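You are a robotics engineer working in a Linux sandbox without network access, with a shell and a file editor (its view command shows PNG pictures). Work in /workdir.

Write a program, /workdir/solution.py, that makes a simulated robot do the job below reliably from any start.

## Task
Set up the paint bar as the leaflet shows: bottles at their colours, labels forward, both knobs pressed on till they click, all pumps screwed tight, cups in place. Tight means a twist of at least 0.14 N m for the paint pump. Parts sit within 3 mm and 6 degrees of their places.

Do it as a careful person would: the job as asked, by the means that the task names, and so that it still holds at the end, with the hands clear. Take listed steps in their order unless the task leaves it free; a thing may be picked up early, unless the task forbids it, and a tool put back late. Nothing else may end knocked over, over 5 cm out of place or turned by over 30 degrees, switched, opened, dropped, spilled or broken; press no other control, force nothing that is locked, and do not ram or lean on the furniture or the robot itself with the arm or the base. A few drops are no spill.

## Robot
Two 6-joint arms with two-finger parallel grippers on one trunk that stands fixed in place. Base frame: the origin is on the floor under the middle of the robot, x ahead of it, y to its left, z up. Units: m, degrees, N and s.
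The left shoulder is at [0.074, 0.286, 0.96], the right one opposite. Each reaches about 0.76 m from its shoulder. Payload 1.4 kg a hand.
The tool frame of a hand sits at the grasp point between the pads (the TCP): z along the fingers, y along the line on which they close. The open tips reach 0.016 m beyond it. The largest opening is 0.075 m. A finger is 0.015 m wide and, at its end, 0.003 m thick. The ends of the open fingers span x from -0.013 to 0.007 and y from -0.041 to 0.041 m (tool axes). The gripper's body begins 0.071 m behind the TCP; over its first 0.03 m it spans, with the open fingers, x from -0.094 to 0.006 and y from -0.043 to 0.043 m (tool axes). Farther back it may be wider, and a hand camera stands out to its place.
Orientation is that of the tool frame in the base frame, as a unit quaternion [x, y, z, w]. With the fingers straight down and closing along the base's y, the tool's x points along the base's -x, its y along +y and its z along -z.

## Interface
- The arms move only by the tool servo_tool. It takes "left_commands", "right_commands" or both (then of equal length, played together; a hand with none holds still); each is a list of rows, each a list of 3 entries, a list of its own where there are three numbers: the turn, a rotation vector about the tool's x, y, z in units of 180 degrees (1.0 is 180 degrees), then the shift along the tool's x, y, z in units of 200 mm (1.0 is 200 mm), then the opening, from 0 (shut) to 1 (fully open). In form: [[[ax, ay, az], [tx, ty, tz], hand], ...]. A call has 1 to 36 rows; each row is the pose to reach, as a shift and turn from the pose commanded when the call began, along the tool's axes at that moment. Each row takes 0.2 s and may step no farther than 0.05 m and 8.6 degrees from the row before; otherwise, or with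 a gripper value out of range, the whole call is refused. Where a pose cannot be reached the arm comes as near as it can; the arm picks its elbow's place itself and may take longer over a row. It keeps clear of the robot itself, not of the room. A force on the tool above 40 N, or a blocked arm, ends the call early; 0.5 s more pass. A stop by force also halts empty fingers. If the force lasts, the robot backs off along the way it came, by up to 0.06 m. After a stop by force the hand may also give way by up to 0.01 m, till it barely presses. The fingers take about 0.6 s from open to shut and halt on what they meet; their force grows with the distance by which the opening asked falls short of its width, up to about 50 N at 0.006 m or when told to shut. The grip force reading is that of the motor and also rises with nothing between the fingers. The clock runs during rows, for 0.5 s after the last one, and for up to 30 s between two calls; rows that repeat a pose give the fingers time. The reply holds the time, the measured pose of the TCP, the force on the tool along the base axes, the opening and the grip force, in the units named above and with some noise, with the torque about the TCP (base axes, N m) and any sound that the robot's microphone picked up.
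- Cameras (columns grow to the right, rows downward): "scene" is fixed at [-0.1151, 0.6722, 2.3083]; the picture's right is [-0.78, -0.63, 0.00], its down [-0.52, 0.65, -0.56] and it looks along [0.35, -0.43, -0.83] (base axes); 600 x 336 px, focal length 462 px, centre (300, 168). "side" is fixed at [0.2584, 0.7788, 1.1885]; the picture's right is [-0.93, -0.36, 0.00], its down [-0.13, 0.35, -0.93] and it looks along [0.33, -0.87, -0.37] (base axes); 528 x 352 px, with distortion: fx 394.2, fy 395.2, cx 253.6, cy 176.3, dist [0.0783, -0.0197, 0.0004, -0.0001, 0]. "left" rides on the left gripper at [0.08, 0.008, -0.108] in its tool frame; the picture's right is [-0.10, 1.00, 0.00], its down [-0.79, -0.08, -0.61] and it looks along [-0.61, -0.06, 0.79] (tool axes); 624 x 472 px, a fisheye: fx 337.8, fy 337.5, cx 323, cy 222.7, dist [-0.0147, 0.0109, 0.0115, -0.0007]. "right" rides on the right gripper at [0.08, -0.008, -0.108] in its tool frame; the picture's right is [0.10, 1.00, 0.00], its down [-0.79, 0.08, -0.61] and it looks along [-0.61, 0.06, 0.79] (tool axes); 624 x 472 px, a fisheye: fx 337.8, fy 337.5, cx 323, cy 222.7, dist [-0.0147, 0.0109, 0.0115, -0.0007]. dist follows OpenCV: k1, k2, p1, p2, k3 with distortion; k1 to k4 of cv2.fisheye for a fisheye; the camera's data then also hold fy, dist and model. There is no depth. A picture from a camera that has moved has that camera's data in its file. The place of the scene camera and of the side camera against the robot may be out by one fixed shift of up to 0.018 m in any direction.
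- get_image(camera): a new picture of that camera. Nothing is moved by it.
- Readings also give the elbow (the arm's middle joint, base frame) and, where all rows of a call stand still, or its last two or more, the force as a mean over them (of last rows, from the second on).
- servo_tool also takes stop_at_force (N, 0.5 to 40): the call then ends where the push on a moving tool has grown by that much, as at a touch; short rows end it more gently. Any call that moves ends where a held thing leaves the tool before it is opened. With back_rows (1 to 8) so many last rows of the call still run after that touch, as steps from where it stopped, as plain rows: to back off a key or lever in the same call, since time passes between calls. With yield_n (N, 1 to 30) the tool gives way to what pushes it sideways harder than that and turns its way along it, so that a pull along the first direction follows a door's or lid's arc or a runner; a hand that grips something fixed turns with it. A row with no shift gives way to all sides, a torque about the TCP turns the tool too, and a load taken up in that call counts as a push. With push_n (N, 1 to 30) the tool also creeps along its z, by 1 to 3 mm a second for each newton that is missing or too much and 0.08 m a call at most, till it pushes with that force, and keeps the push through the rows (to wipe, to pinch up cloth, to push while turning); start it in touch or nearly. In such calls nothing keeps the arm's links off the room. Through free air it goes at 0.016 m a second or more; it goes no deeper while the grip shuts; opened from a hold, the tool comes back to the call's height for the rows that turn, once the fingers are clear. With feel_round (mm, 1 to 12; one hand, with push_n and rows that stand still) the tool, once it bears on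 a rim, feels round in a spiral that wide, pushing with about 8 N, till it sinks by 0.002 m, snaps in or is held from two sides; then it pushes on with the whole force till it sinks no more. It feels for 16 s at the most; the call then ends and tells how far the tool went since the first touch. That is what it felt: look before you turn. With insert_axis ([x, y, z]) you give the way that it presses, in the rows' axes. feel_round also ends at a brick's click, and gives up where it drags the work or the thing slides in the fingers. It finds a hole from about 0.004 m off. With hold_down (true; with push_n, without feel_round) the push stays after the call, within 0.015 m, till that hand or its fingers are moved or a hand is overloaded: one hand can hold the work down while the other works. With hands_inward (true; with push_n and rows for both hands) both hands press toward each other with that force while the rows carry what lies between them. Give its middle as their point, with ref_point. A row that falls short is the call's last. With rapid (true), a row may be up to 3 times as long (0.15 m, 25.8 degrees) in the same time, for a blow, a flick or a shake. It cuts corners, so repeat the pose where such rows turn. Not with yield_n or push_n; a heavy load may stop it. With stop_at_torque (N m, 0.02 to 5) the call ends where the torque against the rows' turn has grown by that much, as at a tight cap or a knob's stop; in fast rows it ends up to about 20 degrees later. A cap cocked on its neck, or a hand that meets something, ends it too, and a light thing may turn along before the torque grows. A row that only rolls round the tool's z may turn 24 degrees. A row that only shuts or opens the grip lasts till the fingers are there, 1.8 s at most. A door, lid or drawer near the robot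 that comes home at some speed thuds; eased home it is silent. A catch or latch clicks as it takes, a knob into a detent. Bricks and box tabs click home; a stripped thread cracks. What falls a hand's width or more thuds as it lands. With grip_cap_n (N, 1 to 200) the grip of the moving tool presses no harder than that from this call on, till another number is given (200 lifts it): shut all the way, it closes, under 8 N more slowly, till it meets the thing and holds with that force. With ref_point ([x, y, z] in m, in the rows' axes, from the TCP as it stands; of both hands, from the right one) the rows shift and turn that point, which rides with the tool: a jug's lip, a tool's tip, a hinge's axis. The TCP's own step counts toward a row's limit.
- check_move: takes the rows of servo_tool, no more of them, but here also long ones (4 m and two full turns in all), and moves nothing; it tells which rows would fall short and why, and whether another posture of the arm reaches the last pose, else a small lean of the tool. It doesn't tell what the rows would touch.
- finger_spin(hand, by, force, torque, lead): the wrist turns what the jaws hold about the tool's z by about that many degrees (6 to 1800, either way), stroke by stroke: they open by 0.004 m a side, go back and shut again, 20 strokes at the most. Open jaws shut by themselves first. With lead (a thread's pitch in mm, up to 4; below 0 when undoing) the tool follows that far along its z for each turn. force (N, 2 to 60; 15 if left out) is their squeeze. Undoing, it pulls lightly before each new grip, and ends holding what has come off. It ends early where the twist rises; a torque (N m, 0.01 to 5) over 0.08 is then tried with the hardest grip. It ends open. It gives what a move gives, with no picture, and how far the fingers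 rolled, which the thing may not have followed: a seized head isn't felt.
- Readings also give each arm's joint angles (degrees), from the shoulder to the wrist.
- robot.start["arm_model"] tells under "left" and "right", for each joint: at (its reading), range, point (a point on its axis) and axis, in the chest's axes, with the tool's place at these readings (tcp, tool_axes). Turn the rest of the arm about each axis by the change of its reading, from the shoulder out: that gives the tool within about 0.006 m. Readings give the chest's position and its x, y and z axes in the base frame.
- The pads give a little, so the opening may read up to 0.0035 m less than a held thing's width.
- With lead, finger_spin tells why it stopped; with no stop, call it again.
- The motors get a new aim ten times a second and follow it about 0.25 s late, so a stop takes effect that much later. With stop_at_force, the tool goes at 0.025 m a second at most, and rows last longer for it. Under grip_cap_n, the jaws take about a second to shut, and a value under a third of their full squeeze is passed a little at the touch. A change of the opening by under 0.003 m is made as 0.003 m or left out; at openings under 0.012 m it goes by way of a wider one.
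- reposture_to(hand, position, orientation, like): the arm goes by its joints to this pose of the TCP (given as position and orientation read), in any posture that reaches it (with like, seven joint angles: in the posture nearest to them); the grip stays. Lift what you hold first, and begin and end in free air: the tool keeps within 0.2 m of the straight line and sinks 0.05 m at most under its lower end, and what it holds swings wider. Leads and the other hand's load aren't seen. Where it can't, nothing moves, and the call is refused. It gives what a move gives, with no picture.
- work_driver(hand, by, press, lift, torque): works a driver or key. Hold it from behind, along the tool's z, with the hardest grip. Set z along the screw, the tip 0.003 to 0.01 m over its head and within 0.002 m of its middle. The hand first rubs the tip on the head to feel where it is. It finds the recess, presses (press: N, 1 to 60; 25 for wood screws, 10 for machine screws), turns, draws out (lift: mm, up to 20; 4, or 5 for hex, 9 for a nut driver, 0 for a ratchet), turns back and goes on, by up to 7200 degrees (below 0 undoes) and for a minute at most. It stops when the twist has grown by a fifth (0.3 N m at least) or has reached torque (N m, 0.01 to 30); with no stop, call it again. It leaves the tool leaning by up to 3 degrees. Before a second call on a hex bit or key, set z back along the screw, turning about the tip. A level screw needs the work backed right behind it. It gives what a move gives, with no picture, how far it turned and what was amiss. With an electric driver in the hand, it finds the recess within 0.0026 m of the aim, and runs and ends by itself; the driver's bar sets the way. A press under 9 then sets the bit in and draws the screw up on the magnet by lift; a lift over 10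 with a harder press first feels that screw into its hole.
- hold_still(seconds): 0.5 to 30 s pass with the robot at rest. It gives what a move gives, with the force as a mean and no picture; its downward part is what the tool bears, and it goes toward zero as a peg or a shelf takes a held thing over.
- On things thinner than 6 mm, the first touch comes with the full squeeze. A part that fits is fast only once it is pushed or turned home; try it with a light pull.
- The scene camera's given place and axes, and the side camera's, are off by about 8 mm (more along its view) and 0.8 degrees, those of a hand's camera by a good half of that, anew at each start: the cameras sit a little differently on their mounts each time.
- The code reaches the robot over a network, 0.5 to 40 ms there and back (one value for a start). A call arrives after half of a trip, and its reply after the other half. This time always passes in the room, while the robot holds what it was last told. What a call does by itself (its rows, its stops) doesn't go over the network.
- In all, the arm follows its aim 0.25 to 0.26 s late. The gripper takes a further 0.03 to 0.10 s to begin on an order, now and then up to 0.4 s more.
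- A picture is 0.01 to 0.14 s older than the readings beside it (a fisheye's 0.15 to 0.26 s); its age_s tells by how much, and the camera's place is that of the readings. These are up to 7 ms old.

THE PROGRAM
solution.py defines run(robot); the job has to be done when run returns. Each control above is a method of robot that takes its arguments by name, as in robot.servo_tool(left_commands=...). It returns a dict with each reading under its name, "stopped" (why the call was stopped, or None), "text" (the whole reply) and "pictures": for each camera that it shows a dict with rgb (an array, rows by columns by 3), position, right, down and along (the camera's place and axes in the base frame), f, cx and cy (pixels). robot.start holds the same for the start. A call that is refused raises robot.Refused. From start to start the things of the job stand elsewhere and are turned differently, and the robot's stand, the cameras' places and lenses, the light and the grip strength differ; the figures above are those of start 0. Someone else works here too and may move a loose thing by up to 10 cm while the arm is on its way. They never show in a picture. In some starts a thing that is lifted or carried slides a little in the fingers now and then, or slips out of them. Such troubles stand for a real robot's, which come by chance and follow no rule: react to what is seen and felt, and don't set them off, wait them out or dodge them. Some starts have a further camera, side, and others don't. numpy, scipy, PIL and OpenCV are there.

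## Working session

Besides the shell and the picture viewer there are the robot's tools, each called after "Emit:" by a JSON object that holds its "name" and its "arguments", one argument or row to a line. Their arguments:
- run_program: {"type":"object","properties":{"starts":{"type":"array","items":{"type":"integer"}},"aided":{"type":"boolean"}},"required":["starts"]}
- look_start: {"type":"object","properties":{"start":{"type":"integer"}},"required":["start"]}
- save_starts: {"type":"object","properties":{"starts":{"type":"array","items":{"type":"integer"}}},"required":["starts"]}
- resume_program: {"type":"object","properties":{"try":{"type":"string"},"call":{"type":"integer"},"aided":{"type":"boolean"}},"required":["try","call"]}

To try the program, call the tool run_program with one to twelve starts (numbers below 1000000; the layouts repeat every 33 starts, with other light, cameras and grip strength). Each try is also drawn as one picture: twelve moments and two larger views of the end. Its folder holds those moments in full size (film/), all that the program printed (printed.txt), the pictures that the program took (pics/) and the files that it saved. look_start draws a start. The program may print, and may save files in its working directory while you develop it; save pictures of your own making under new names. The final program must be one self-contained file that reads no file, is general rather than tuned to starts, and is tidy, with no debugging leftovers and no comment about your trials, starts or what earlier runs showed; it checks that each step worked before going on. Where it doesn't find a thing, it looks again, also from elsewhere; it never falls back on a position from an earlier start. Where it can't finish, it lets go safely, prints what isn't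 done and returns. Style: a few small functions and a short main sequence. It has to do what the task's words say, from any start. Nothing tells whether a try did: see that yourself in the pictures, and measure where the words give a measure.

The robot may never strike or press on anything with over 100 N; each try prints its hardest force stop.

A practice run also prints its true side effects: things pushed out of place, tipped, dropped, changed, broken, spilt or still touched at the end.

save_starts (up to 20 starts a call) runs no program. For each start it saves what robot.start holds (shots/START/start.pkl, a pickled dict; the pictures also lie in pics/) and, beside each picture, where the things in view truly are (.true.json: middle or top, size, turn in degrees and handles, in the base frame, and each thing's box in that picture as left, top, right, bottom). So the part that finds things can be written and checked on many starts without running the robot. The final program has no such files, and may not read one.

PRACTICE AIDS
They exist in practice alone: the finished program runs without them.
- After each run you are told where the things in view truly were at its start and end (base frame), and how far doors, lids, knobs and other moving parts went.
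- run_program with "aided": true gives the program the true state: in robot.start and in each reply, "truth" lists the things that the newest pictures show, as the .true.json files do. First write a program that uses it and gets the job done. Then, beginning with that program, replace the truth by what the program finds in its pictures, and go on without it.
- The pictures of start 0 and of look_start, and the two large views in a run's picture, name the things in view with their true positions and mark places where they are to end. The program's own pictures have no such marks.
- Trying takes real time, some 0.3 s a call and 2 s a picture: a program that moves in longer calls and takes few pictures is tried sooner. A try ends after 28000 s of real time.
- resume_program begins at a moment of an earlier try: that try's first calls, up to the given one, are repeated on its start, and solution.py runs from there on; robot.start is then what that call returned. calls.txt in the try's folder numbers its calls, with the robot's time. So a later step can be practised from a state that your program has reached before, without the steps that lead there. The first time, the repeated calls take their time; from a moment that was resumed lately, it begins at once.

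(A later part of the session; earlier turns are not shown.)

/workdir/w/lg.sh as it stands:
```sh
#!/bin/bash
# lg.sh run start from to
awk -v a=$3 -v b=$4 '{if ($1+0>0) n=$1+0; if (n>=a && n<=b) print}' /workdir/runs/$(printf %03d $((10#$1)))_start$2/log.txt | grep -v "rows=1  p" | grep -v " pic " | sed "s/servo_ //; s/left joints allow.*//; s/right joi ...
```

```bash
cd /workdir && cat src/60_world.py src/75_looking.py
```

```text
# ---------------------------------------------------------------- the world as the robot knows it

class Thing(Frame):
    def __init__(self, belief, name, T, cov):
        super().__init__(belief, None, T, cov)
        self.name, self.kind, self.shape = name, KINDS[name], KINDS[name].shape
        self.signs, self.missed, self.lost = np.zeros(len(SIGNS[name][0]) if name in SIGNS else 1), False, False
        self.fast = False

    @property
    def middle(self):
        return apply(self.pose, self.shape.centre)

    def play(self, slip):
        """The doubt that comes of a slip by so many millimetres: any way in a hand, else on its floor."""
        turn = slip * min(0.04 / norm(self.shape.half), 1.0)
        if isinstance(self.parent, Joints) or self.name in ("knob", "pump"):
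            return spread(turn, slip)
        return spread(turn * np.array([0.1, 0.1, 1]), slip * np.array([1, 1, 0.1]))

    def proved_by(self, found):
        return found.count and found.support > self.kind.proof + 0.5 / np.sqrt(found.count)

    def read_signs(self, view, others):
        """Gathers signs of which way round it lies."""
        if self.name in SIGNS:
            ways, sign = SIGNS[self.name]
            self.signs = self.signs + np.array([sign(view, T, others) for T in self.pose @ ways])

    @property
    def doubtful_faces(self):
        """The ways in which the faces look that may still turn out to bear its label or its hole."""
        if self.name not in FACES or (likely := self.signs > self.signs.max() - 0.5).sum() < 2:
            return np.zeros((0, 3))
        return (self.pose @ SIGNS[self.name][0])[likely, :3, :3] @ FACES[self.name]

    def orient(self):
        """Takes the likeliest way round."""
        if best := np.argmax(self.signs):
            self.local, self.signs = self.local @ SIGNS[self.name][0][best], np.roll(self.signs, -best)


class World:
    def __init__(self, robot):
        self.belief, self.known, self.edge, self.rng = Belief(), [], 0.2, np.random.default_rng(0)
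        self.base, self.surveys, self.setbacks, self.arms = None, 0, 0, [Arm(robot, self.belief, side) for side in SIDES]
        for arm in self.arms:
            self.gauge_fingers(arm.snap(robot.start["pictures"][arm.side]))

    @property
    def things(self):
        """The things whose places are known."""
        return [each for each in self.known if not each.lost and not (each.parent and each.parent is self.base and self.base.lost)]

    def named(self, *names):
        return [thing for thing in self.things if thing.name in names]

    def other(self, arm):
        return self.arms[arm is self.arms[0]]

    def solids(self, *without):
        """Shapes and poses of the things and arms."""
        return [(each.shape, each.pose) for each in self.things if each not in without] + [
            (Balls(*arm.balls()), np.eye(4)) for arm in self.arms if arm not in without]

    def obstacles(self, *without):
        """While a tall thing may stand anywhere, the table counts as being as high as that."""
        top = TABLE if len(self.named("base", *COLOURS)) == 5 else 0.9
        return self.solids(*without) + [(TRUNK, np.eye(4)), (TABLE_TOP, at(self.edge, 0, top))]

    def floor(self, points):
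        """The height of the tray or table under the points."""
        trays = [(abs(apply(inv(tray.pose), points)[..., :2]) < TRAY.half[:2]).all(-1) for tray in self.named("left tray", "right tray")]
        return np.where(np.any(trays, 0), TRAY_TOP, TABLE)

    def snap(self, arm):
        view = arm.snap()
        view.screens = self.solids(arm, *self.things)
        return view

    def gauge_fingers(self, view):
        """Learns from a view where the fingers are against the camera."""
        arm = view.arm
        view.camera, free, view.free = arm.camera.pose, view.free, np.ones_like(view.free)
        slope = arm.joints.slope(arm.pose[:3, 3]) - arm.camera.slope(arm.pose[:3, 3])
        doubt = self.belief.doubt(slope) + spread(0.05, 0.2)
        self.belief.absorb(slope, doubt, fit(view, Fingers(arm.width), arm.pose, doubt))
        view.free = free

    def match(self, view, thing, slips=(0,)):
        """Fits a thing to a view, and corrects all that is believed if it is there.
        With slips, it is tried whether it fits better for having moved by about so many millimetres."""
        eye = view.arm.camera
        view.camera = eye.pose
        slope = thing.slope(thing.pose[:3, 3]) - eye.slope(thing.pose[:3, 3])
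        depth = np.r_[0, 0, 0, thing.middle - eye.pose[:3, 3]] * 0.00025 / np.median(thing.shape.half)
        doubt = self.belief.doubt(slope) + spread(0.04, 0.15) + np.outer(depth, depth)
        others = view.screens + self.solids(thing, *self.arms)
        fits = [fit(view, thing.shape, thing.pose, doubt + thing.play(slip), others) for slip in slips]
        best = np.argmax([each.support - (0.04 + 0.4 / np.sqrt(each.count + 1)) * rank for rank, each in enumerate(fits)])
        if thing.proved_by(fits[best]):
            self.belief.loosen(thing, thing.play(slips[best]))
            self.belief.absorb(slope, doubt + thing.play(slips[best]), fits[best])
            view.camera = eye.pose
            thing.read_signs(view, others)
        return fits[best]

    def ground(self, thing):
        """Takes it that a thing which seems to sink into the floor, or to float just over it, rests on it."""
        for _ in range(2):
            points = apply(thing.pose, thing.shape.skin)
            heights = points[:, 2] - self.floor(points)
            if heights.min() < 0.002:
                slope, weights = thing.slope(points[heights.argmin()]), np.eye(6)[5] / 0.0005 ** 2
                self.belief.absorb(slope, self.belief.doubt(slope), Fit(None, np.diag(weights), -weights * heights.min(), 1, 1))

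    def look(self, arm, *things):
        """Takes a picture and fits these things to it, then the other parts near by. Gives those that it proves."""
        view, near = self.snap(arm), arm.camera.pose[:3, 3]
        others = [each for each in self.named(*PARTS) if each not in things and norm(each.middle - near) < (0.3 if each.parent else 0.4)]
        proved = []
        for thing in (*things, *others):
            found = self.match(view, thing, (0,) if thing not in things else (0, 2) if thing.parent is self.base else (0, 3, 10))
            if thing.proved_by(found):
                proved.append(thing)
            if found.count > 25:
                thing.missed = found.support < 0.6 * thing.kind.proof
        return proved

    def recall(self, views, things=()):
        """Goes through earlier views again, with what has been learnt since. Gives the fits."""
        fits = []
        for view in views:
            joints = view.arm.joints
            now = joints.q, joints.lag
            joints.stand_at(view.q, view.lag)
            fits += [self.match(view, thing, (0, 3)) for thing in things]
            view.camera, eye = view.arm.camera.pose, view.arm.camera.pose[:3, 3]
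            view.doubt = self.belief.doubt(view.arm.camera.slope(eye) - sum(base.slope(eye) for base in self.named("base")))
            joints.stand_at(*now)
        return fits

    def best_views(self, views, shape, T, others, count):
        """The views that show most of a shape, nearness counted in."""
        points = apply(T, shape.skin[::1 + len(shape.skin) // 24])
        worths = [view.sees(points, view.screens + others).mean() / norm(view.camera[:3, 3] - points.mean(0)) ** 2 for view in views]
        return [views[k] for k in np.argsort(worths)[:-count - 1:-1] if worths[k] > 1]

    def weigh(self, views, name, T):
        """Refines a hunch in the views that show it best. Gives the evidence for it, its pose and doubt."""
        kind, others, evidence = KINDS[name], self.solids(*self.arms), 0.0
        shift, turn = 6 + 60 * norm(kind.shape.half), 3 + 0.2 / norm(kind.shape.half)
        if name in COLOURS:
            T = shifted(T, UP * (self.floor(T[:3, 3]) - T[2, 3]))
        trial = Thing(Belief(), name, T, spread((kind.lean, kind.lean, turn), (shift, shift, min(4, 2 * kind.lean + 0.2))))
        for rank, view in enumerate(self.best_views(views, kind.shape, T, others, 4)):
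            lever = np.eye(6)
            lever[3:, :3] = np.cross(np.eye(3), T[:3, 3] - view.camera[:3, 3]).T
            doubt = trial.belief.cov + lever @ view.doubt @ lever.T + spread(0.1, 0.5)
            found = fit(view, kind.shape, trial.pose, doubt, view.screens + others)
            if trial.proved_by(found):
                trial.belief.absorb(np.eye(6), doubt, found)
            evidence += (found.support - kind.proof) * np.sqrt(found.count)
            if rank and evidence < 0:
                break
        return evidence, trial.pose, trial.belief.cov

    def search(self, views, name, area):
        """Adds the things of a kind that the views show within the area (x0, x1, y0, y1) and that are not known yet."""
        kind, known = KINDS[name], -1
        while known < (known := len(self.named(name))) < kind.number:
            spots = np.stack(grid(np.arange(*area[:2], 0.005), np.arange(*area[2:], 0.005)), 1)
            for twin in self.named(name):
                spots = spots[norm(spots - twin.pose[:2, 3], axis=1) > 0.022]
            guesses = [T for rests in kind.rests for T in hunches(views, kind, rests, spots, 3 + 2 * (kind.number - known))]
            verdicts = [self.weigh(views, name, T) for T in guesses if self.vacant(kind.shape, T, 0.008)]
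            verdicts = sorted((each for each in verdicts if self.vacant(kind.shape, each[1], 0.004)), key=lambda each: -each[0])
            for evidence, T, cov in verdicts:
                if len(self.named(name)) < kind.number and evidence > max(1.5, 0.7 * verdicts[0][0]) and self.vacant(kind.shape, T, 0.004):
                    self.adopt(views, name, T, 4 * cov)

    def adopt(self, views, name, T, cov):
        """Believes in a new thing, or in a lost one at its new place."""
        if not any(each.lost for each in self.known if each.name == name):
            self.known.append(Thing(self.belief, name, T, cov))
            self.known[-1].lost = True
        thing = next(each for each in self.known if each.name == name and each.lost)
        thing.put(None, T, cov)
        thing.signs, thing.missed, thing.lost = 0 * thing.signs, False, False
        self.base = self.base or thing
        self.recall(self.best_views(views, thing.shape, T, self.solids(thing, *self.arms), 7), [thing])
        thing.orient()
        if name in PARTS:
            self.ground(thing)
        thing.lost = not self.vacant(thing.shape, thing.pose, 0.006, thing)

    def verify(self, views, thing):
        """Gives a thing up for lost if views that should show it do not."""
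        fits = self.recall(self.best_views(views, thing.shape, thing.pose, self.solids(thing, *self.arms), 4), [thing])
        thing.missed = False
        thing.lost = sum(each.count for each in fits) > 40 and sum((each.support - 0.8 * thing.kind.proof) * each.count for each in fits) < 0

    def vacant(self, shape, T, depth, itself=None):
        """Whether a shape would stand free of the known things, but for this depth."""
        cores = apply(T, np.array([np.r_[s.middle, (s.z0 + s.z1) / 2] for s in shape.solids]))
        points = np.r_[apply(T, shape.skin), cores]
        return all(thing.shape.distance(apply(inv(thing.pose), points)).min() > -depth
                   for thing in self.things if "tray" not in thing.name and thing.name != "rack" and itself not in (thing, thing.parent or thing))

    def find_all(self, views):
        """Checks what is known against a survey's views, and seeks what is missing.
        The base comes first, for it tells where the cameras truly were."""
        for view in views:
            view.table = np.median(view.arm.tables, 0)
        self.recall(views)
        central = sorted(views, key=lambda view: norm(view.pixels(np.array([0.5, 0.0, TABLE])) - (320, 100)))
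        for thing in self.named("base"):
            self.verify(views, thing)
        for view in central:
            self.search([view], "base", (0.25, 0.8, -0.4, 0.5))
        if not self.named("base"):
            raise Trouble("the base is not to be seen")
        self.recall(central, [self.base])
        self.recall(views)
        for thing in self.named(*PARTS):
            if not thing.parent:
                self.verify(views, thing)
        if not self.surveys:
            xs = np.arange(0.1, 0.5, 0.004)
            shares = agreement(views, np.stack(grid(xs, np.linspace(-0.5, 0.5, 60), [TABLE]), 1), PAINT["table"]).reshape(len(xs), -1).mean(1)
            self.edge = xs[np.argmax(shares > shares.max() / 2)]
        for name, kind in KINDS.items():
            if len(self.named(name)) < kind.number:
                self.recall(views)
                sides = (-0.7, 0.7) if self.surveys and name in PARTS else kind.sides
                self.search(views, name, (self.edge, 0.85, *self.base.pose[1, 3] + np.array(sides)))
        self.surveys += 1


# ---------------------------------------------------------------- getting about and looking

# Postures from which the hands' cameras survey the table: azimuth, reach, height, tilt, roll. The last is for rest.
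SURVEY = ((10, 0.27, 1.03, 14, -10), (-20, 0.27, 1.03, 14, 10), (-50, 0.27, 1.03, 14, -35), (-50, 0.4, 1.04, 25, -10),
          (-20, 0.4, 1.04, 25, -35), (10, 0.4, 1.04, 25, 25), (40, 0.4, 1.04, 25, 55), (40, 0.27, 1.03, 14, 20))


def posture(arm, azimuth, reach, height, tilt, roll):
    azimuth, roll = SIDES[arm.side] * rad([azimuth, roll])
    p = shoulder(arm.side) * (1, 1, 0) + (reach * np.cos(azimuth), reach * np.sin(azimuth), height)
    return inverse(arm.side, tool_pose(p, azimuth, rad(tilt), roll))


def travel(world, arm, goal):
    if abs(goal - arm.joints.q).max() < 0.02:
        return
    legs = Router(world, arm, goal).route()
    if legs is None:
        raise Trouble(f"the {arm.side} arm finds no free way")
    for leg in legs:
        arm.follow(leg)


def park(world, *arms):
    for arm in arms:
        travel(world, arm, posture(arm, *SURVEY[-1]))


def survey(world):
    """Looks the table over, each time from somewhat other places, and finds the things that are not known."""
    park(world, *world.arms)
    views = []
    for arm in world.arms:
        arm.grip(WIDEST)
        for stop in SURVEY:
            varied = posture(arm, *stop + world.rng.uniform((-12, -0.02, -0.04, 0, -25), (12, 0.04, 0, 9, 25)))
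            usual = not world.base or arm.joints.room(varied) < 0.05 or clearance(world.obstacles(arm), *arm.balls(varied)).min() < 0.02
            travel(world, arm, posture(arm, *stop) if usual else varied)
            views.append(world.snap(arm))
        park(world, arm)
    world.find_all(views)


def go_to_see(world, arm, points, solids, liking, other_qs=()):
    for q in viewpoints(world, arm, points, solids, liking, other_qs)[:3]:
        try:
            return travel(world, arm, q)
        except Trouble:
            continue


def examine(world, thing):
    """Looks at a loose thing from close by, from further sides while it is not clear which way round it lies."""
    arm = world.arms[int(thing.middle[1] < 0)]
    park(world, world.other(arm))
    earlier = np.zeros((1, 3))
    for _ in range(4):
        faces = thing.doubtful_faces

        def liking(sights, distances):
            return 6 * distances + np.maximum(sights @ earlier.T - 0.6, 0).max(1) * 5 + (3 * (sights @ faces.T).min(1) if len(faces) else 0)

        go_to_see(world, arm, apply(thing.pose, thing.shape.skin), world.solids(thing, *world.arms), liking)
        proved = thing in world.look(arm, thing)
        thing.orient()
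        earlier = np.r_[earlier, [unit(thing.middle - arm.camera.pose[:3, 3])]]
        if proved and not len(thing.doubtful_faces):
            return


def watch(world, arm, points, tools, earlier):
    """Brings the other arm's camera to where it sees these points across the first one's line of sight and
    across the earlier ones, and leaves the first arm room for these poses."""
    watcher, eyes = world.other(arm), np.array([arm.camera.pose[:3, 3], *earlier])
    taken = unit((points.mean(0) - eyes) * (1, 1, 0.3))

    def liking(sights, distances):
        return 5 * distances + abs(sights @ taken.T) @ np.r_[0.8, np.full(len(earlier), 2)] + 3 * abs(sights[:, 2] + 0.7)

    watcher.grip(WIDEST)
    go_to_see(world, watcher, points, world.solids(watcher, arm.load, world.base), liking, arm.joints.solve(tools))
    return watcher.camera.pose[:3, 3]
```

```bash
cd /workdir && W=230 w/lg.sh 18 7 52 160
```

```text
# missing []
# [survey] call 52 t=51 cpu=26
53 t=76.0 l rows=1 {'grip_cap_n': 200} p=[ 264.6 473.7 1029.3] F=[0.8, 0.2, 0.7] w=41.9 
54 t=80.4 l rows=19 p=[421.1 214.7 807. ] F=[-0.3, 0.2, -0.2] w=41.9 err=[-1.8 -0.9 -0.4] 0.3 
# look 56 l bas 0.61/247(2)
57 t=82.4 l rows=3 p=[421.6 214.5 789.4] F=[-0.4, 0.6, 1.2] w=41.9 err=[ 0.2 -0.8 0.5] 0.2 
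# look 59 l bas 0.59/225(1)
60 t=84.4 l rows=3 p=[419.4 215.3 767.7] F=[-0.2, -0.6, -0.2] w=41.9 err=[-2.4 -0.3 -1.4] 0.3 
61 t=85.4 l rows=2 p=[421.1 215. 768.9] F=[-0.3, 0.5, -0.1] w=41.9 err=[-0.6 0.7 -0.3] 0.2 
62 t=86.8 l rows=1 {'grip_cap_n': 200} p=[421.9 214.9 769.3] F=[0.4, -0.2, 2.0] w=16.3 
63 t=88.4 l rows=5 p=[422.8 215.2 798.4] F=[-0.4, 1.4, -5.9] w=16.3 err=[0.8 0.3 1.4] 0.4 
64 t=94.7 l rows=29 p=[430.4 211.5 798.6] F=[0.2, -0.2, -5.6] w=16.3 
65 t=95.8 l rows=3 p=[432.8 214.9 797.9] F=[2.0, 0.2, -5.4] w=16.3 err=[ 0.9 -0.2 -0.8] 0.4 
66 t=97.8 l rows=7 p=[434.4 214.8 773.5] F=[0.3, -1.4, -2.7] w=16.3 err=[ 1.7 -0.1 2.8] 0.5 P[0. 0. 0.]
67 t=99.1 l rows=4 p=[435.6 215.1 771.6] F=[1.1, -0.4, 0.6] w=16.3 err=[2.9 0.5 0.8] 0.6 P[-0. -0. -6.]
68 t=100.0 l rows=1 {'grip_cap_n': 200} p=[434.1 215.3 770.4] F=[0.7, 0.3, 0.0] w=42.2 
69 t=101.6 l rows=5 p=[434.3 215.7 809. ] F=[-0.2, -0.7, -0.6] w=42.2 err=[ 0.6 0.4 -1.3] 0.3 
# look 71 l bas 0.60/251(2)
72 t=107.8 l rows=23 p=[648.5 495.5 890.3] F=[-0.3, -0.6, 0.2] w=42.2 err=[2.2 0.6 5.2] 1.1 
# look 74 l whi 0.25/90!(4)
75 t=111.5 l rows=11 p=[569.1 484.9 980.4] F=[2.0, -0.1, 0.8] w=42.2 err=[-0.5 1. 3.1] 0.2 
76 t=116.6 l rows=23 p=[609.2 571.6 911.3] F=[-1.1, -0.2, -0.7] w=42.2 err=[1.7 1.8 2.8] 0.8 
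# look 78 l whi 0.41/85(5)
79 t=118.7 l rows=3 p=[625.6 527.5 922.5] F=[-0.1, 1.6, 0.4] w=42.2 err=[-1. -2. -3.] 0.6 
80 t=125.2 l rows=30 p=[640.4 490.9 871. ] F=[0.2, 0.7, 0.4] w=42.2 
81 t=126.5 l rows=4 p=[643.3 493.5 882.1] F=[2.8, -0.1, -0.6] w=42.2 err=[-1. 0.3 -2.8] 0.4 
# look 83 l whi 0.26/90!(2)
# look 85 l whi 0.23/92!(1)
# take white left cost 2.3 tilt 60 w 22 signs [ 0. 0. -1.6 -3.8]
86 t=130.8 l rows=1 {'grip_cap_n': 200} p=[643.1 493.4 880.6] F=[-0.4, -0.3, -0.1] w=50.2 
87 t=134.1 l rows=14 p=[641.8 539.1 929.8] F=[-0.1, 0.3, -0.7] w=50.2 err=[ 0.3 0.4 -0.8] 0.5 
88 t=135.2 l rows=3 p=[642.7 538.9 896.1] F=[0.3, -0.1, 0.5] w=50.2 err=[1.2 0.1 5.4] 0.7 
# look 90 l whi 0.33/77!(2)
91 t=137.2 l rows=3 p=[652.9 553.2 877.6] F=[-0.6, -1.4, 0.1] w=50.2 err=[-1.3 0.6 -1.9] 0.1 
92 t=138.2 l rows=2 p=[654.4 553.1 880.2] F=[-1.3, -0.7, 0.2] w=50.2 err=[0.3 0.4 0.5] 0.3 
# look 94 l whi 0.32/58!(1)
95 t=140.2 l rows=3 p=[667.5 562.4 869.3] F=[-1.0, -0.2, -0.4] w=50.2 err=[ 0.3 -1.1 -0.1] 0.2 
96 t=141.1 l rows=2 p=[667.6 565.4 870.7] F=[0.2, -1.0, 0.3] w=50.2 err=[0.8 0.7 1.1] 0.2 
97 t=142.2 l rows=1 {'grip_cap_n': 200} p=[667. 566.1 870.9] F=[-1.0, -1.0, -0.2] w=23.2 
98 t=144.0 l rows=6 p=[666.9 566.8 895.2] F=[-0.6, -0.1, -2.5] w=23.2 err=[-0.1 0.8 -5.7] 0.7 
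# look 100 l whi 0.28/47!(2)
# width 23.2 white true [-347. 263. 90.] yaw 151 tilt 1 z [0.762, 0.899] | mine [-350.7 265.1 90.8] yaw 151.1 tilt 0.4
101 t=146.9 l rows=6 p=[ 609.2 542.3 1029.1] F=[1.7, 1.0, -2.2] w=23.2 err=[-0. 1.7 4.1] 0.6 
102 t=148.8 l rows=7 p=[ 522. 652.1 1110.8] F=[-0.3, 0.1, -3.5] w=23.2 err=[-1.1 -0.2 2. ] 0.5 
103 t=151.8 l rows=12 p=[319.2 685.3 904.7] F=[-0.1, 1.4, -2.6] w=23.2 err=[ 0.9 -2.5 -0.8] 0.2 
# look 105 l whi 0.38/47(2)
106 t=154.0 l rows=4 p=[321.2 686.6 880.1] F=[0.7, 0.4, -2.5] w=23.2 err=[-1.8 -1.6 -0.1] 0.3 
107 t=155.9 l rows=7 p=[321.6 687.4 873.7] F=[-0.2, -0.7, 0.6] w=23.2 err=[-0.6 -1.3 -1.5] 0.5 P[-0. -0. -3.2]
108 t=156.9 l rows=1 {'grip_cap_n': 200} p=[321.4 687.6 873.6] F=[0.0, -0.3, 0.4] w=50.2 
109 t=158.2 l rows=4 p=[287.1 679.4 892.8] F=[0.3, 0.4, -0.4] w=50.2 err=[-1.3 0.5 -1.4] 0.2 
# look 111 l whi 0.34/58!(2)
112 t=160.3 l rows=3 p=[279. 660.9 931.9] F=[-1.1, 0.7, 0.2] w=50.2 err=[-0.1 -1.4 -1.4] 0.3 
113 t=165.4 l rows=23 p=[327.2 607.5 884.5] F=[0.2, 0.5, -0.1] w=50.2 err=[ 0.1 -2.7 -1.1] 0.7 
# look 115 l whi 0.28/91!(3)
# look 117 l whi 0.28/91!(3)
# look 119 l whi 0.28/91!(3)
# look 121 l whi 0.28/91!(3)
# take white left cost 1.5 tilt 29 w 22 signs [ 0. 0. -1.6 -3.8]
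122 t=169.8 l rows=1 {'grip_cap_n': 200} p=[327.2 607.3 884.5] F=[-0.5, 0.8, 0.2] w=50.2 
123 t=173.3 l rows=15 p=[315. 667.5 906.2] F=[-0.6, -1.2, 0.0] w=50.2 err=[-1.2 -1. 2.6] 0.2 
# look 125 l whi 0.40/98(4)
126 t=175.3 l rows=3 p=[319.3 677.8 887. ] F=[0.3, 0.1, 0.6] w=50.2 err=[-0.4 -1.7 -1.5] 0.6 
127 t=176.3 l rows=2 p=[319.5 680. 887.4] F=[-0.1, 0.4, 0.0] w=50.2 err=[ 0.3 0.2 -1.2] 0.5 
# look 129 l whi 0.36/95(1)
130 t=178.3 l rows=3 p=[323. 689.5 870.1] F=[0.1, -1.7, -0.6] w=50.2 err=[-0.5 0.9 -1.5] 0.2 
131 t=179.7 l rows=1 {'grip_cap_n': 200} p=[324.4 691.5 871.1] F=[0.5, -0.7, 0.9] w=23.5 
132 t=181.3 l rows=5 p=[325.4 692.8 900.4] F=[-0.4, 0.1, -2.9] w=23.5 err=[ 1. 1.5 -0.7] 0.1 
# look 134 l whi 0.37/73(2)
# width 23.5 white true [-472. -80. 96.] yaw 125 tilt 0 z [0.768, 0.904] | mine [-473.1 -82.2 96.3] yaw 125.1 tilt 0.3
135 t=185.2 l rows=11 p=[ 431.6 516.4 1069.3] F=[-0.5, 0.0, -4.2] w=23.5 err=[-1.1 -0.7 4.2] 0.3 
136 t=188.2 l rows=12 p=[515.5 276.7 932.2] F=[-0.8, 0.6, -1.9] w=23.5 err=[-0.3 -0.7 1.7] 0.7 
137 t=189.7 l rows=5 p=[439.4 314.2 905.7] F=[1.7, 0.6, -3.6] w=23.5 err=[ 1.4 0.9 -1.8] 0.2 
138 t=190.4 r rows=1 {'grip_cap_n': 200} p=[ 263.8 -472.7 1029.3] F=[-0.7, 0.0, -0.9] w=75.0 
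139 t=195.5 r rows=22 p=[ 533.2 -74.6 1115.6] F=[-2.2, -1.4, -1.2] w=75.0 err=[ 0.3 -0.9 -0.2] 0.5 
140 t=199.1 r rows=15 p=[374.2 227. 916.9] F=[-0.1, -1.6, -0.6] w=75.0 err=[-0.2 2.4 -0.3] 0.5 
141 t=200.0 l rows=2 p=[436. 313.6 901.4] F=[1.7, 0.2, -2.2] w=23.5 err=[-0.9 0. 0.1] 0.2 
# look 143 l bas 0.12/252!(3) whi 0.51/59(1)
# look 145 r bas 0.12/192!(2) whi 0.44/78(3)
# SETBACK the white is not to be seen over its seat | line_up < lower_in < insert < install
# [trouble145] call 145 t=202 cpu=32
146 t=206.5 r rows=20 p=[ 502.4 -234.2 1151.4] F=[0.6, 1.1, 0.4] w=75.0 err=[ 0.7 0.2 -0.8] 0.4 
147 t=210.2 r rows=16 p=[ 265.4 -473.3 1030.9] F=[-0.2, 0.1, -0.4] w=75.0 err=[-1.4 0.3 0.9] 0.3 
# look 149 l whi 0.49/59(1)
150 t=212.0 l rows=2 p=[435.6 313.7 901.3] F=[0.4, -0.5, -2.7] w=23.5 err=[-0.2 -0.1 -0.2] 0.2 
151 t=215.5 l rows=12 p=[497.5 268.6 934.8] F=[0.3, 0.4, -2.5] w=23.5 err=[-1.1 -0.1 1.7] 0.3 
152 t=216.6 l rows=3 p=[519.1 269.9 898.5] F=[0.6, 0.3, -1.9] w=23.5 err=[ 0.6 -0.6 0.1] 0.2 
# look 154 l whi 0.44/71(1)
155 t=218.6 l rows=3 p=[533.5 270.6 892.9] F=[-0.1, -0.8, 4.6] w=23.5 err=[14. 0.1 18.8] 3.6 
156 t=220.6 l rows=7 p=[536.9 270.5 891.6] F=[-1.4, 0.3, 8.9] w=23.5 err=[17.4 -0.1 22.5] 4.9 P[-0. -0. -3.2]
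157 t=221.5 l rows=1 {'grip_cap_n': 200} p=[534.7 270.8 888. ] F=[-0.9, 0.2, 5.7] w=39.5 
158 t=223.2 l rows=6 p=[513.3 268.9 920.1] F=[0.4, -0.4, 0.4] w=39.5 err=[ 1.2 -0.1 -0.9] 0.2 
# look 160 l whi 0.31/96!(4)
```

View /workdir/runs/018_start7/film.png

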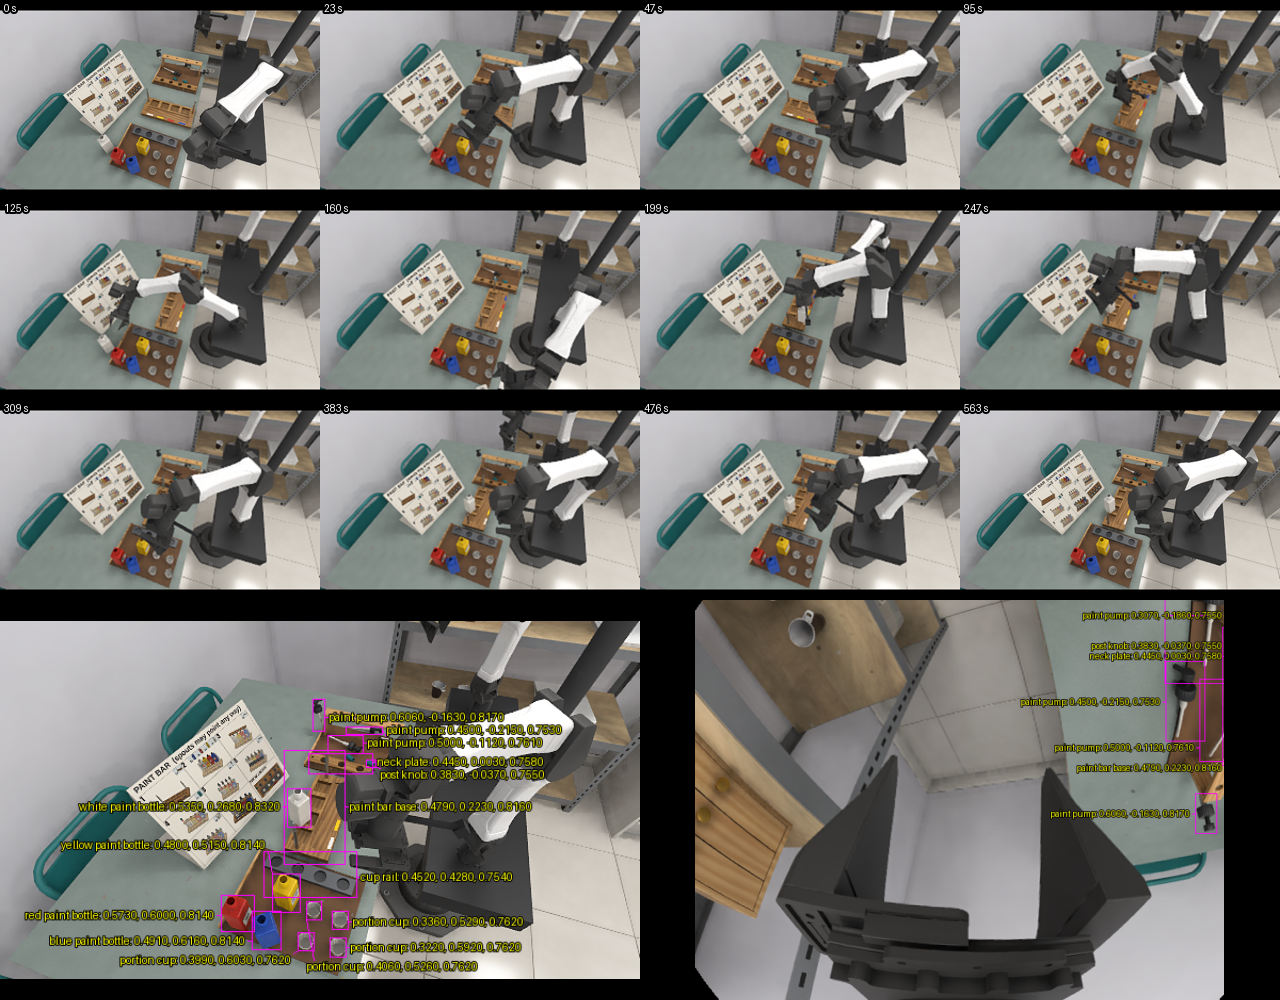

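```bash
cd /workdir && W=210 w/lg.sh 18 3 1880 1897; echo; W=200 w/lg.sh 18 3 112 130;  echo; W=200 w/lg.sh 18 6 78 89;  echo; W=200 w/lg.sh 18 10 420 429
```

```text
# turned 30 twist [0.19, 0.13, 0.15] [0. 0.1 1.9] None
1882 t=2462.4 r rows=10 p=[ 486.5 -182.7 890.9] F=[-1.5, 0.6, 0.3] w=32.3 err=[ 2.1 -0.3 -1.9] 2.1 P[-0. -0. -2.]
# turned 60 twist [0.27, 0.28, 0.23] [-0.9 -0.5 0.9] None
1885 t=2466.4 r rows=10 p=[ 486.1 -183. 891.4] F=[0.5, 0.1, 1.7] w=32.3 err=[ 1.7 -1.3 -1.6] 3.0 P[-0. -0. -2.]
# turned 90 twist [0.51, 0.43, 0.43] [1.4 0.6 1.7] None
1888 t=2468.7 r rows=2 p=[ 486.5 -183.4 891.2] F=[1.0, 0.7, 1.2] w=32.3 err=[ 0.4 -0.3 0. ] 0.4 P[0. 0. 0.]
1889 t=2469.6 r rows=1 {'grip_cap_n': 200} p=[ 486.5 -183.5 891.2] F=[0.8, 1.1, -0.2] w=45.2 
1890 t=2470.9 r rows=4 p=[ 479.6 -184.7 924.5] F=[-1.0, 1.1, 0.9] w=45.2 err=[-3.4 -1.1 -6.5] 1.3 
# done pump true [ 96. 36. 102.] yaw -139 tilt 0 z [0.771, 0.914] | mine [ 94.9 35. 102.6] yaw 135.0 tilt 0.0
# [pump10] call 1890 t=2471 cpu=146
# take rail right cost 3.5 tilt 30 w 6 signs [0.]
1891 t=2472.1 r rows=1 {'grip_cap_n': 200} p=[ 479.7 -185.3 926.6] F=[-2.8, -0.8, 0.8] w=20.4 
1892 t=2473.9 r rows=6 p=[ 478.9 -207.7 930. ] F=[0.5, 3.2, -10.8] w=20.4 
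1893 t=2475.4 r rows=5 p=[ 482.6 -196.6 929.5] F=[-1.5, -1.4, -9.1] w=20.4 err=[ -6.2 7.8 -41.2] 16.6 
# SETBACK the right arm has met something | review < follow < _f < travel < reach_for < take < take < fetch < install
# [trouble1893] call 1893 t=2475 cpu=147
1894 t=2478.0 r rows=15 p=[ 354.6 -434.6 1024.9] F=[0.7, 0.7, 0.8] w=20.4 stopped in row 11 (right hand): the held thing left the tool; the comm err=[87.8 39. -5.1] 5.7 
# SETBACK the right arm was stopped in row 11 (right hand): the held thing left the tool; the commanded pose is now the measured one | take_stop < play < follow < _f < travel < park < free_hands
# [trouble1894] call 1894 t=2478 cpu=147
1895 t=2479.6 r rows=5 p=[ 268.2 -474.8 1030. ] F=[0.3, -0.6, 0.7] w=20.4 err=[ 1.4 -1.2 -0. ] 0.1 
1896 t=2480.5 l rows=1 {'grip_cap_n': 200} p=[ 263.1 471.3 1034.4] F=[-0.7, -0.3, -0.1] w=75.1 
1897 t=2482.6 l rows=8 p=[ 337.4 293.1 1013.5] F=[0.3, 0.6, 0.8] w=75.1 err=[-1.1 0.5 -1. ] 0.4 

# look 112 l whi 0.43/102(1)
# take white left cost 2.2 tilt 60 w 22 signs [ 0. -1.8 -4.3 -0.2]
113 t=164.8 l rows=1 {'grip_cap_n': 200} p=[613.7 297.8 953.3] F=[1.2, 0.2, 1.0] w=50.0 
114 t=170.1 l rows=24 p=[638.1 191.6 927.3] F=[1.4, -1.3, 0.1] w=50.0 err=[-1.1 -2.2 -3.4] 0.6 
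115 t=171.2 l rows=3 p=[638.1 194.6 890.6] F=[-1.3, 0.3, 0.0] w=50.0 err=[-1. 0.7 -0.2] 0.1 
# look 117 l whi 0.33/58!(3)
118 t=173.2 l rows=3 p=[652.6 206. 878.8] F=[-1.1, -0.1, -0.8] w=50.0 err=[-1.7 1.8 -1.4] 0.5 
119 t=174.1 l rows=2 p=[655.8 205. 881.8] F=[-1.9, -0.6, -0.1] w=50.0 err=[ 1.3 -0.2 1.5] 0.1 
# look 121 l whi 0.35/58!(2)
122 t=176.0 l rows=3 p=[671.6 214.1 872.6] F=[-1.8, 0.3, 0.1] w=50.0 err=[ 2. -0.1 1.8] 0.4 
123 t=176.9 l rows=2 p=[672. 213.7 872.7] F=[1.4, -1.3, 0.5] w=50.0 err=[ 2.4 -0.4 1.8] 0.6 
124 t=177.8 l rows=2 p=[668.7 214.3 868. ] F=[1.7, 1.3, -0.8] w=50.0 err=[-0.9 0.5 -2.9] 0.4 
125 t=178.8 l rows=2 p=[669. 212.6 868.6] F=[-0.9, -0.1, 0.0] w=50.0 err=[-0.5 -0.8 -2.3] 0.4 
126 t=179.9 l rows=1 {'grip_cap_n': 200} p=[669.1 212.7 868.7] F=[0.6, 0.0, 0.0] w=23.1 
127 t=181.6 l rows=5 p=[675.2 210.6 914.6] F=[-0.7, 0.8, -0.6] w=0.0 stopped in row 5 (left hand): the held thing left the tool; the comman err=[ 6. -2.1 16. ] 2.5 
# SETBACK the left arm was stopped in row 5 (left hand): the held thing left the tool; the commanded pose is now the measured one | take_stop < play < follow < _f < glide < take < take < fetch < insta
# [trouble127] call 127 t=182 cpu=30
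# look 129 l whi 0.04/46!(0)
130 t=183.3 l rows=1 {'grip_cap_n': 200} p=[673.9 210.6 912.8] F=[0.2, 0.0, 0.3] w=38.1 

78 t=124.9 l rows=19 p=[675. 213. 897.9] F=[-1.9, -0.4, -1.2] w=49.9 err=[-2. -4.6 -1. ] 0.5 
# look 80 l whi 0.42/88(4)
81 t=126.9 l rows=3 p=[692.1 208.2 892.1] F=[-1.4, 0.5, 0.6] w=49.9 err=[ 2.9 -2. 3.3] 0.6 
82 t=127.9 l rows=2 p=[689.1 209.3 885.5] F=[0.7, -0.8, -0.3] w=49.9 err=[-0.1 -0.5 -3.5] 0.2 
# look 84 l whi 0.43/88(3)
85 t=129.9 l rows=3 p=[706. 206.4 882.4] F=[-1.6, 0.9, -0.4] w=49.9 err=[ 3.3 -1. 6.1] 0.8 
86 t=131.2 l rows=2 p=[703.4 206.2 876.9] F=[-2.4, 0.8, -0.2] w=49.9 err=[ 0.8 -0.3 0.4] 0.4 
87 t=132.1 l rows=1 {'grip_cap_n': 200} p=[703.8 206.6 880.5] F=[-0.5, -0.1, 0.0] w=23.1 
88 t=133.7 l rows=5 p=[712.4 206.1 925.7] F=[0.4, -0.3, -0.2] w=0.0 stopped in row 5 (left hand): the held thing left the tool; the comman err=[ 8.7 -0.7 15.2] 2.7 
# SETBACK the left arm was stopped in row 5 (left hand): the held thing left the tool; the commanded pose is now the measured one | take_stop < play < follow < _f < glide < take < take < fetch < insta
# [trouble88] call 88 t=134 cpu=26

# look 420 l red 0.65/96(1)
421 t=549.0 l rows=3 p=[462.5 451.9 892. ] F=[0.1, 0.5, -0.7] w=49.9 err=[-1.1 0.9 -1.8] 0.5 
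# look 423 l red 0.59/100(1)
424 t=550.9 l rows=3 p=[467.9 462.3 876.6] F=[0.5, 0.9, 0.7] w=49.9 err=[-1.5 1.2 -0.2] 0.1 
425 t=551.9 l rows=2 p=[468.8 461. 875.7] F=[-1.0, -0.5, -0.1] w=49.9 err=[-0.6 0. -1.1] 0.2 
426 t=552.8 l rows=2 p=[470.5 459.1 877.3] F=[-1.3, -0.3, 0.1] w=49.9 err=[ 0.5 -0.3 0.5] 0.2 
427 t=554.0 l rows=1 {'grip_cap_n': 200} p=[470.6 459.1 877.4] F=[0.7, 0.2, -0.2] w=23.4 
428 t=555.5 l rows=5 p=[478.9 461. 919.7] F=[-0.7, 1.1, -0.8] w=0.0 stopped in row 5 (left hand): the held thing left the tool; the comman err=[ 8.4 2.1 12.2] 2.3 
# SETBACK the left arm was stopped in row 5 (left hand): the held thing left the tool; the commanded pose is now the measured one | take_stop < play < follow < _f < glide < take < take < fetch < insta
# [trouble428] call 428 t=556 cpu=48
```

```bash
cd /workdir && for a in "2 669 672" "2 1197 1200" "2 1311 1314" "2 1370 1373" "6 1153 1156" "8 918 921" "9 1098 1108" "9 1163 1169" "9 1461 1465"; do echo "== $a"; W=190 w/lg.sh 18 $a | grep -v "^# .trouble"; done
```

```text
== 2 669 672
# look 669 l bas 0.54/134(1) pum 0.47/68(0) red 0.58/50(2) yel 0.61/54(1) whi 0.89/26(1) pla 0.61/109(1) kno 0.62/30(2)
670 t=813.5 l rows=3 p=[424.3 22.5 911.1] F=[-1.5, 1.2, 6.1] w=44.9 err=[ 3. -2.1 15. ] 2.0 
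671 t=814.6 l rows=3 p=[424.4 22.4 911.2] F=[-0.9, 0.9, 7.1] w=44.9 
672 t=815.9 l rows=4 p=[424.7 22. 911.2] F=[-1.1, -0.3, 6.7] w=44.9 err=[ 3.3 -2.6 15.1] 1.8 
# SETBACK the left arm has met something | review < follow < _f < glide < settle < reach_for < turn_once < screw_on < install
== 2 1197 1200
# look 1198 r bas 0.72/91(0) pum 0.42/63(1) blu 0.55/46(4) red 0.41/19!(0) pla 0.27/38!(2) pum 0.47/51(0)
1199 t=1544.2 r rows=3 p=[ 427. -121.3 910.7] F=[-1.0, 0.2, 12.3] w=45.1 
1200 t=1545.5 r rows=4 p=[ 424.6 -123.6 912.7] F=[-1.0, -0.6, 2.6] w=45.2 err=[ 1.3 -0.7 19.8] 0.5 
# SETBACK the right arm has met something | review < follow < _f < glide < settle < reach_for < turn_once < screw_on < install
== 2 1311 1314
# look 1312 r bas 0.63/136(0) pum 0.60/61(1) blu 0.67/51(2) red 0.88/13(1) yel 0.83/13(2) whi 0.80/13(1) pla 0.53/58(0) kno 0.70/13(5) kno 0.60/30(4) pum 0.70/13(0) pum 0.68/26(1)
1313 t=1700.1 r rows=3 p=[ 431.1 -121.5 923.3] F=[-0.5, 0.2, 9.2] w=44.5 
1314 t=1701.4 r rows=4 p=[ 428.4 -123.2 928.6] F=[-1.4, -0.5, -0.2] w=44.7 err=[ 3. 1. 18.4] 0.7 
# SETBACK the right arm has met something | review < follow < _f < glide < settle < reach_for < turn_once < screw_on < install
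== 2 1370 1373
# look 1371 r bas 0.63/136(1) pum 0.56/61(0) blu 0.65/53(2) red 0.91/13(1) yel 0.85/13(2) whi 0.80/13(1) pla 0.21/57!(0) kno 0.81/11(4) kno 0.64/30(1) pum 0.74/12(0) pum 0.76/15(1)
1372 t=1770.4 r rows=3 p=[ 432.4 -120.1 922.9] F=[0.7, -0.8, 8.5] w=44.5 
1373 t=1771.7 r rows=4 p=[ 427. -124.2 928. ] F=[-1.9, -0.9, -0.5] w=44.7 err=[ 2.7 -1.4 17.7] 0.3 
# SETBACK the right arm has met something | review < follow < _f < glide < settle < reach_for < turn_once < screw_on < install
== 6 1153 1156
# look 1154 r bas 0.70/100(1) pum 0.50/71(0) red 0.53/44(2) yel 0.67/13(2) whi 0.66/13(2) pla 0.49/53(0) pum 0.39/31!(0)
1155 t=1440.9 r rows=3 p=[436.8 -59.6 930.6] F=[-0.4, -1.0, 8.2] w=44.7 
1156 t=1442.3 r rows=4 p=[431.5 -71. 933.3] F=[0.3, 0.0, -0.7] w=44.7 err=[-0.6 -8.8 20.4] 0.8 
# SETBACK the right arm has met something | review < follow < _f < glide < settle < reach_for < turn_once < screw_on < install
== 8 918 921
# look 919 r bas 0.60/135(2) pum 0.59/65(1) blu 0.49/45(1) red 0.64/50(2) yel 0.89/13(0) whi 0.88/13(0) pla 0.56/89(1) kno 0.85/21(0) kno 0.79/30(4) pum 0.55/56(0)
920 t=1216.7 r rows=3 p=[442.5 -45.8 931.9] F=[0.3, 0.7, 7.9] w=44.8 
921 t=1218.0 r rows=4 p=[441.4 -46.6 934.9] F=[-1.6, -1.4, -1.1] w=44.8 err=[ 1.7 -1.6 19.1] 0.6 
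# SETBACK the right arm has met something | review < follow < _f < glide < settle < reach_for < turn_once < screw_on < install
== 9 1098 1108
# look 1098 l bas 0.61/78(0) pum 0.56/73(2) blu 0.58/52(0) red 0.51/23(1) yel 0.64/14(1) whi 0.95/14(0) pla 0.58/100(1) kno 0.73/30(0) kno 0.67/25(1) pum 0.56/65(2) pum 0.52/75(1)
1099 t=1400.8 l rows=3 p=[427.2 -13.6 898.3] F=[1.1, -1.8, -0.1] w=45.5 err=[ 2.8 -1.6 1. ] 0.5 
1100 t=1401.7 l rows=2 p=[426.3 -13.2 897.8] F=[0.1, -2.3, -0.2] w=45.5 err=[ 1.8 -1.1 0.5] 0.7 
1101 t=1402.7 l rows=2 p=[425.5 -13.8 897.2] F=[0.5, 0.0, 0.2] w=45.5 err=[ 1.1 -1.6 -0. ] 0.5 
1102 t=1403.6 l rows=2 p=[425. -13.9 897.6] F=[1.2, -1.7, 0.5] w=45.5 err=[ 1.3 -1. 0.4] 0.4 
1103 t=1404.5 l rows=2 p=[423. -14.2 897.5] F=[1.6, -1.3, 0.2] w=45.5 err=[-0.4 -0.9 0.3] 0.2 
1104 t=1405.6 l rows=1 {'grip_cap_n': 18} p=[423.9 -15. 897.6] F=[1.6, -2.6, 0.5] w=41.2 
1105 t=1406.8 l rows=1 {'grip_cap_n': 200} p=[422.9 -14. 896.9] F=[1.5, -1.2, 1.4] w=45.5 
1106 t=1408.2 l rows=4 p=[400. -20.7 925.4] F=[0.7, -0.4, 0.0] w=45.5 err=[-3.6 3.7 -5. ] 2.1 
# SETBACK the fingers missed the pump | shut < turn_once < screw_on < install
1107 t=1409.3 l rows=3 p=[381.7 -2.1 968.5] F=[1.3, -0.9, -1.0] w=45.2 err=[-3.8 4.8 3.1] 1.0 
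1108 t=1413.6 l rows=19 p=[ 264.9 475.8 1038.9] F=[0.5, -0.2, 0.9] w=45.2 err=[-1.9 2.2 8.9] 1.5 
== 9 1163 1169
1163 t=1475.9 r rows=23 p=[441. -29.2 934.1] F=[-0.6, -0.6, -0.1] w=44.7 err=[ 1.3 -2. 0.6] 0.8 
# look 1165 r bas 0.61/111(1) pum 0.51/72(2) blu 0.66/46(3) red 0.87/13(2) yel 0.79/13(1) pla 0.43/53(2) kno 0.69/11(3) pum 0.40/46!(2)
1166 t=1478.0 r rows=3 p=[439.9 -26.8 934.6] F=[1.3, -1.4, 6.7] w=44.7 err=[ 4.3 -7.2 18.7] 1.5 
1167 t=1479.1 r rows=3 p=[437.7 -26.3 933.6] F=[1.1, -2.1, 9.3] w=44.9 
1168 t=1480.5 r rows=4 p=[437.4 -26.2 934.1] F=[0.4, -0.6, 5.9] w=44.7 err=[ 3.1 -8.5 18.2] 1.7 
# SETBACK the right arm has met something | review < follow < _f < glide < settle < reach_for < turn_once < screw_on < install
1169 t=1485.6 r rows=23 p=[ 270.9 -473.3 1027.8] F=[1.7, -0.2, 0.8] w=44.7 err=[ 4.1 0.3 -2.2] 0.8 
== 9 1461 1465
# look 1462 r bas 0.63/112(1) pum 0.54/71(0) blu 0.65/45(2) red 0.89/13(0) yel 0.77/13(1) pla 0.51/52(2) kno 0.70/9(3) pum 0.47/43(1)
1463 t=1832.9 r rows=3 p=[438.8 -25.5 934.3] F=[2.1, -1.6, 7.3] w=44.7 
1464 t=1834.2 r rows=4 p=[438.9 -26.6 933.8] F=[-1.8, -1.7, 0.3] w=44.7 err=[ 3.3 -6.8 17.9] 0.5 
# SETBACK the right arm has met something | review < follow < _f < glide < settle < reach_for < turn_once < screw_on < install
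1465 t=1839.4 r rows=23 p=[ 269. -473.5 1029.4] F=[0.6, -0.5, 1.7] w=44.7 err=[ 2.2 0.1 -0.6] 0.6 
# [end] call 1465 t=1839 cpu=109
```

```bash
cd /workdir/w && python sv.py 18 2 669 1198 1312 18/6 1154 18/8 919 18/9 1165 && cat ../src/50_finding.py | sed -n 40,105p; grep -n -i -A16 "^def pump\|^PUMP" ../src/20_shapes.py | head -60
```

```text
    points, paints, weights = probes(kind.shape)
    keys, rng = apply(rests, np.array(kind.key[0]) / 1e3), np.random.default_rng(0)
    hits = agreement(views, np.c_[spots, np.full(len(spots), keys[0, 2])], PAINT[kind.key[1]])
    seeds = spots[[k for k in np.argsort(-hits)[:kind.seeds] if hits[k] > 0.15]]
    poses = (at(*seeds.T)[:, None] @ shifted(rests, keys * (-1, -1, 0))).reshape(-1, 4, 4)
    jitter = np.r_[rad([kind.lean ** 2 / 6, kind.lean ** 2 / 6, 3 + kind.lean]), 0.003, 0.003, min(kind.lean, 3) / 2e3]
    for share, keep in ((4, 2500), (1, 6 * count), (1, 4 * count), (1, 3 * count), (1, 2 * count), (1, count)):
        if not len(poses):
            break
        scores = agreement(views, apply(poses, points[::share]), paints[::share]) @ weights[::share]
        poses = poses[np.argsort(-scores)[:keep] if share > 1 else distinct(poses, scores, keep, 0.014, rad(40))]
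        if share == 1 and keep > count:
            steps = rng.normal(size=(24, 6)) * jitter * keep / count / 4 * (np.arange(24) > 0)[:, None]
            poses = nudged(np.tile(poses, (24, 1, 1)), np.repeat(steps, len(poses), 0))
    return poses


def label_sign(view, T, others):
    """Above zero where the bottle's front shows print, below where it is plain."""
    points = apply(T, np.stack(grid(np.linspace(-0.012, 0.012, 7), [-0.024], np.linspace(0.04, 0.072, 14)), 1))
    facing, seen = -T[:3, 1] @ unit(view.camera[:3, 3] - points[0]), view.sees(points, others).reshape(7, 14).all(1)
    if facing < 0.2 or seen.sum() < 3:
        return 0.0
    light = np.log(view.colours(view.pixels(points)).mean(-1) + 10).reshape(7, 14)[seen]
    return seen.mean() * facing * np.clip(np.median(abs(light[:, 2:] - light[:, :-2]).mean(1)) / 0.06 - 1, -1, 1)


def hole_sign(view, T, others):
    """Above zero where the knob's lower end is dark in its middle, below where it is plain."""
    points = apply(T, np.concatenate([apply(turns(8), (radius, 0, -0.0145)) for radius in (0.0015, 0.0054)]))
    facing = -T[:3, 2] @ unit(view.camera[:3, 3] - points[0])
    if facing < 0.3 or not view.sees(points, others).all():
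        return 0.0
    middle, rim = np.log(view.colours(view.pixels(points))[:, 1:].mean(-1) + 3).reshape(2, 8)
    return facing ** 2 * np.clip((np.median(rim) - middle.mean()) / 0.12 - 1, -1, 1)


def corner_sign(view, T, others):
    """Above zero where the knob's lower end fills the corners of its outline better than the upper one, which is chamfered."""
    sight = unit(apply(inv(T), view.camera[:3, 3]))
    end, limb, outward, along = grid((-1, 1), (-1, 1), (-0.003, 0, 0.003), (-0.0005, 0, 0.0005))
    points = apply(T, np.outer(limb * (0.0084 + outward + along), unit(np.cross(sight, UP))) + np.outer(end * (0.0137 + outward - along), UP))
    inner, corner, outer = np.moveaxis(tint(view.colours(view.pixels(points)), view.table)[:, 0].reshape(2, 2, 3, 3).mean(-1), -1, 0)
    usable = (view.sees(points, others).reshape(2, 2, 9).all(-1) & (outer - inner > 0.25)).all(0)
    fills = np.clip((outer - corner) / np.maximum(outer - inner, 0.25), 0, 1)
    return max(1 - 2 * sight[2] ** 2, 0) * np.clip((fills[0] - fills[1]) @ usable, -0.6, 0.6) / 2


def end_sign(view, T, others):
    return (hole_sign(view, T, others) + corner_sign(view, T, others)) * min(0.22 / norm(view.camera[:3, 3] - T[:3, 3]), 1) ** 3


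def spout_sign(view, T, others):
    """Above zero where the pump's spout shows black between lighter flanks, below where something else shows there."""
    line = apply(T, np.linspace((0.016, 0, 0.031), (0.025, 0, 0.031), 4))
    points = line + np.multiply.outer((0, 0.0095, -0.0095), unit(np.cross(view.camera[:3, 3] - line, T[:3, 0])))
    middle, *flanks = view.votes(points, PAINT["black"])[0]
    seen = view.sees(line, [(PUMP, T), *others])
    return (seen * (middle - 0.2 - 0.8 * np.minimum(middle, np.maximum(*flanks)))).mean()


# The ways round that the outline does not tell apart, and the sign that does.
SIGNS = {"knob": (pose(rot(0, [0, np.pi])), end_sign), "pump": (turns(36), spout_sign), **dict.fromkeys(COLOURS, (turns(4), label_sign))}
FACES = {"knob": (0, 0, -1), **dict.fromkeys(COLOURS, (0, -1, 0))}


156:PUMP = Shape([rod("white", 6, -107.5, -40), rod("white", 12, -33, -9), rod("black", 33, -9, 9),
157-              rod("black", 9, 9, 24.5), rod("black", 21, 24.5, 35.3)], bulges=[Prism("black", 20, 9, 26, 35, 17.5)])
158-RACK = Shape([Prism("wood", 292, 40, 97.5, 105, crisp=True)] + [Prism("wood", 8, 40, 0, 97.5, x) for x in (-142, 142)],
159-             [rod(None, 15.4, 105, 105, x) for x in (-109, -36.3, 36.3, 109)])
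160-TRAY = Shape([Prism("tray", 330, 250, 0, 6, crisp=True), Prism("wood", 8, 250, 6, 16, 163)])
161-LEAFLET = Shape([Prism("white", 300, 424, -2, 0, 150, crisp=True)])
162-
163-
```

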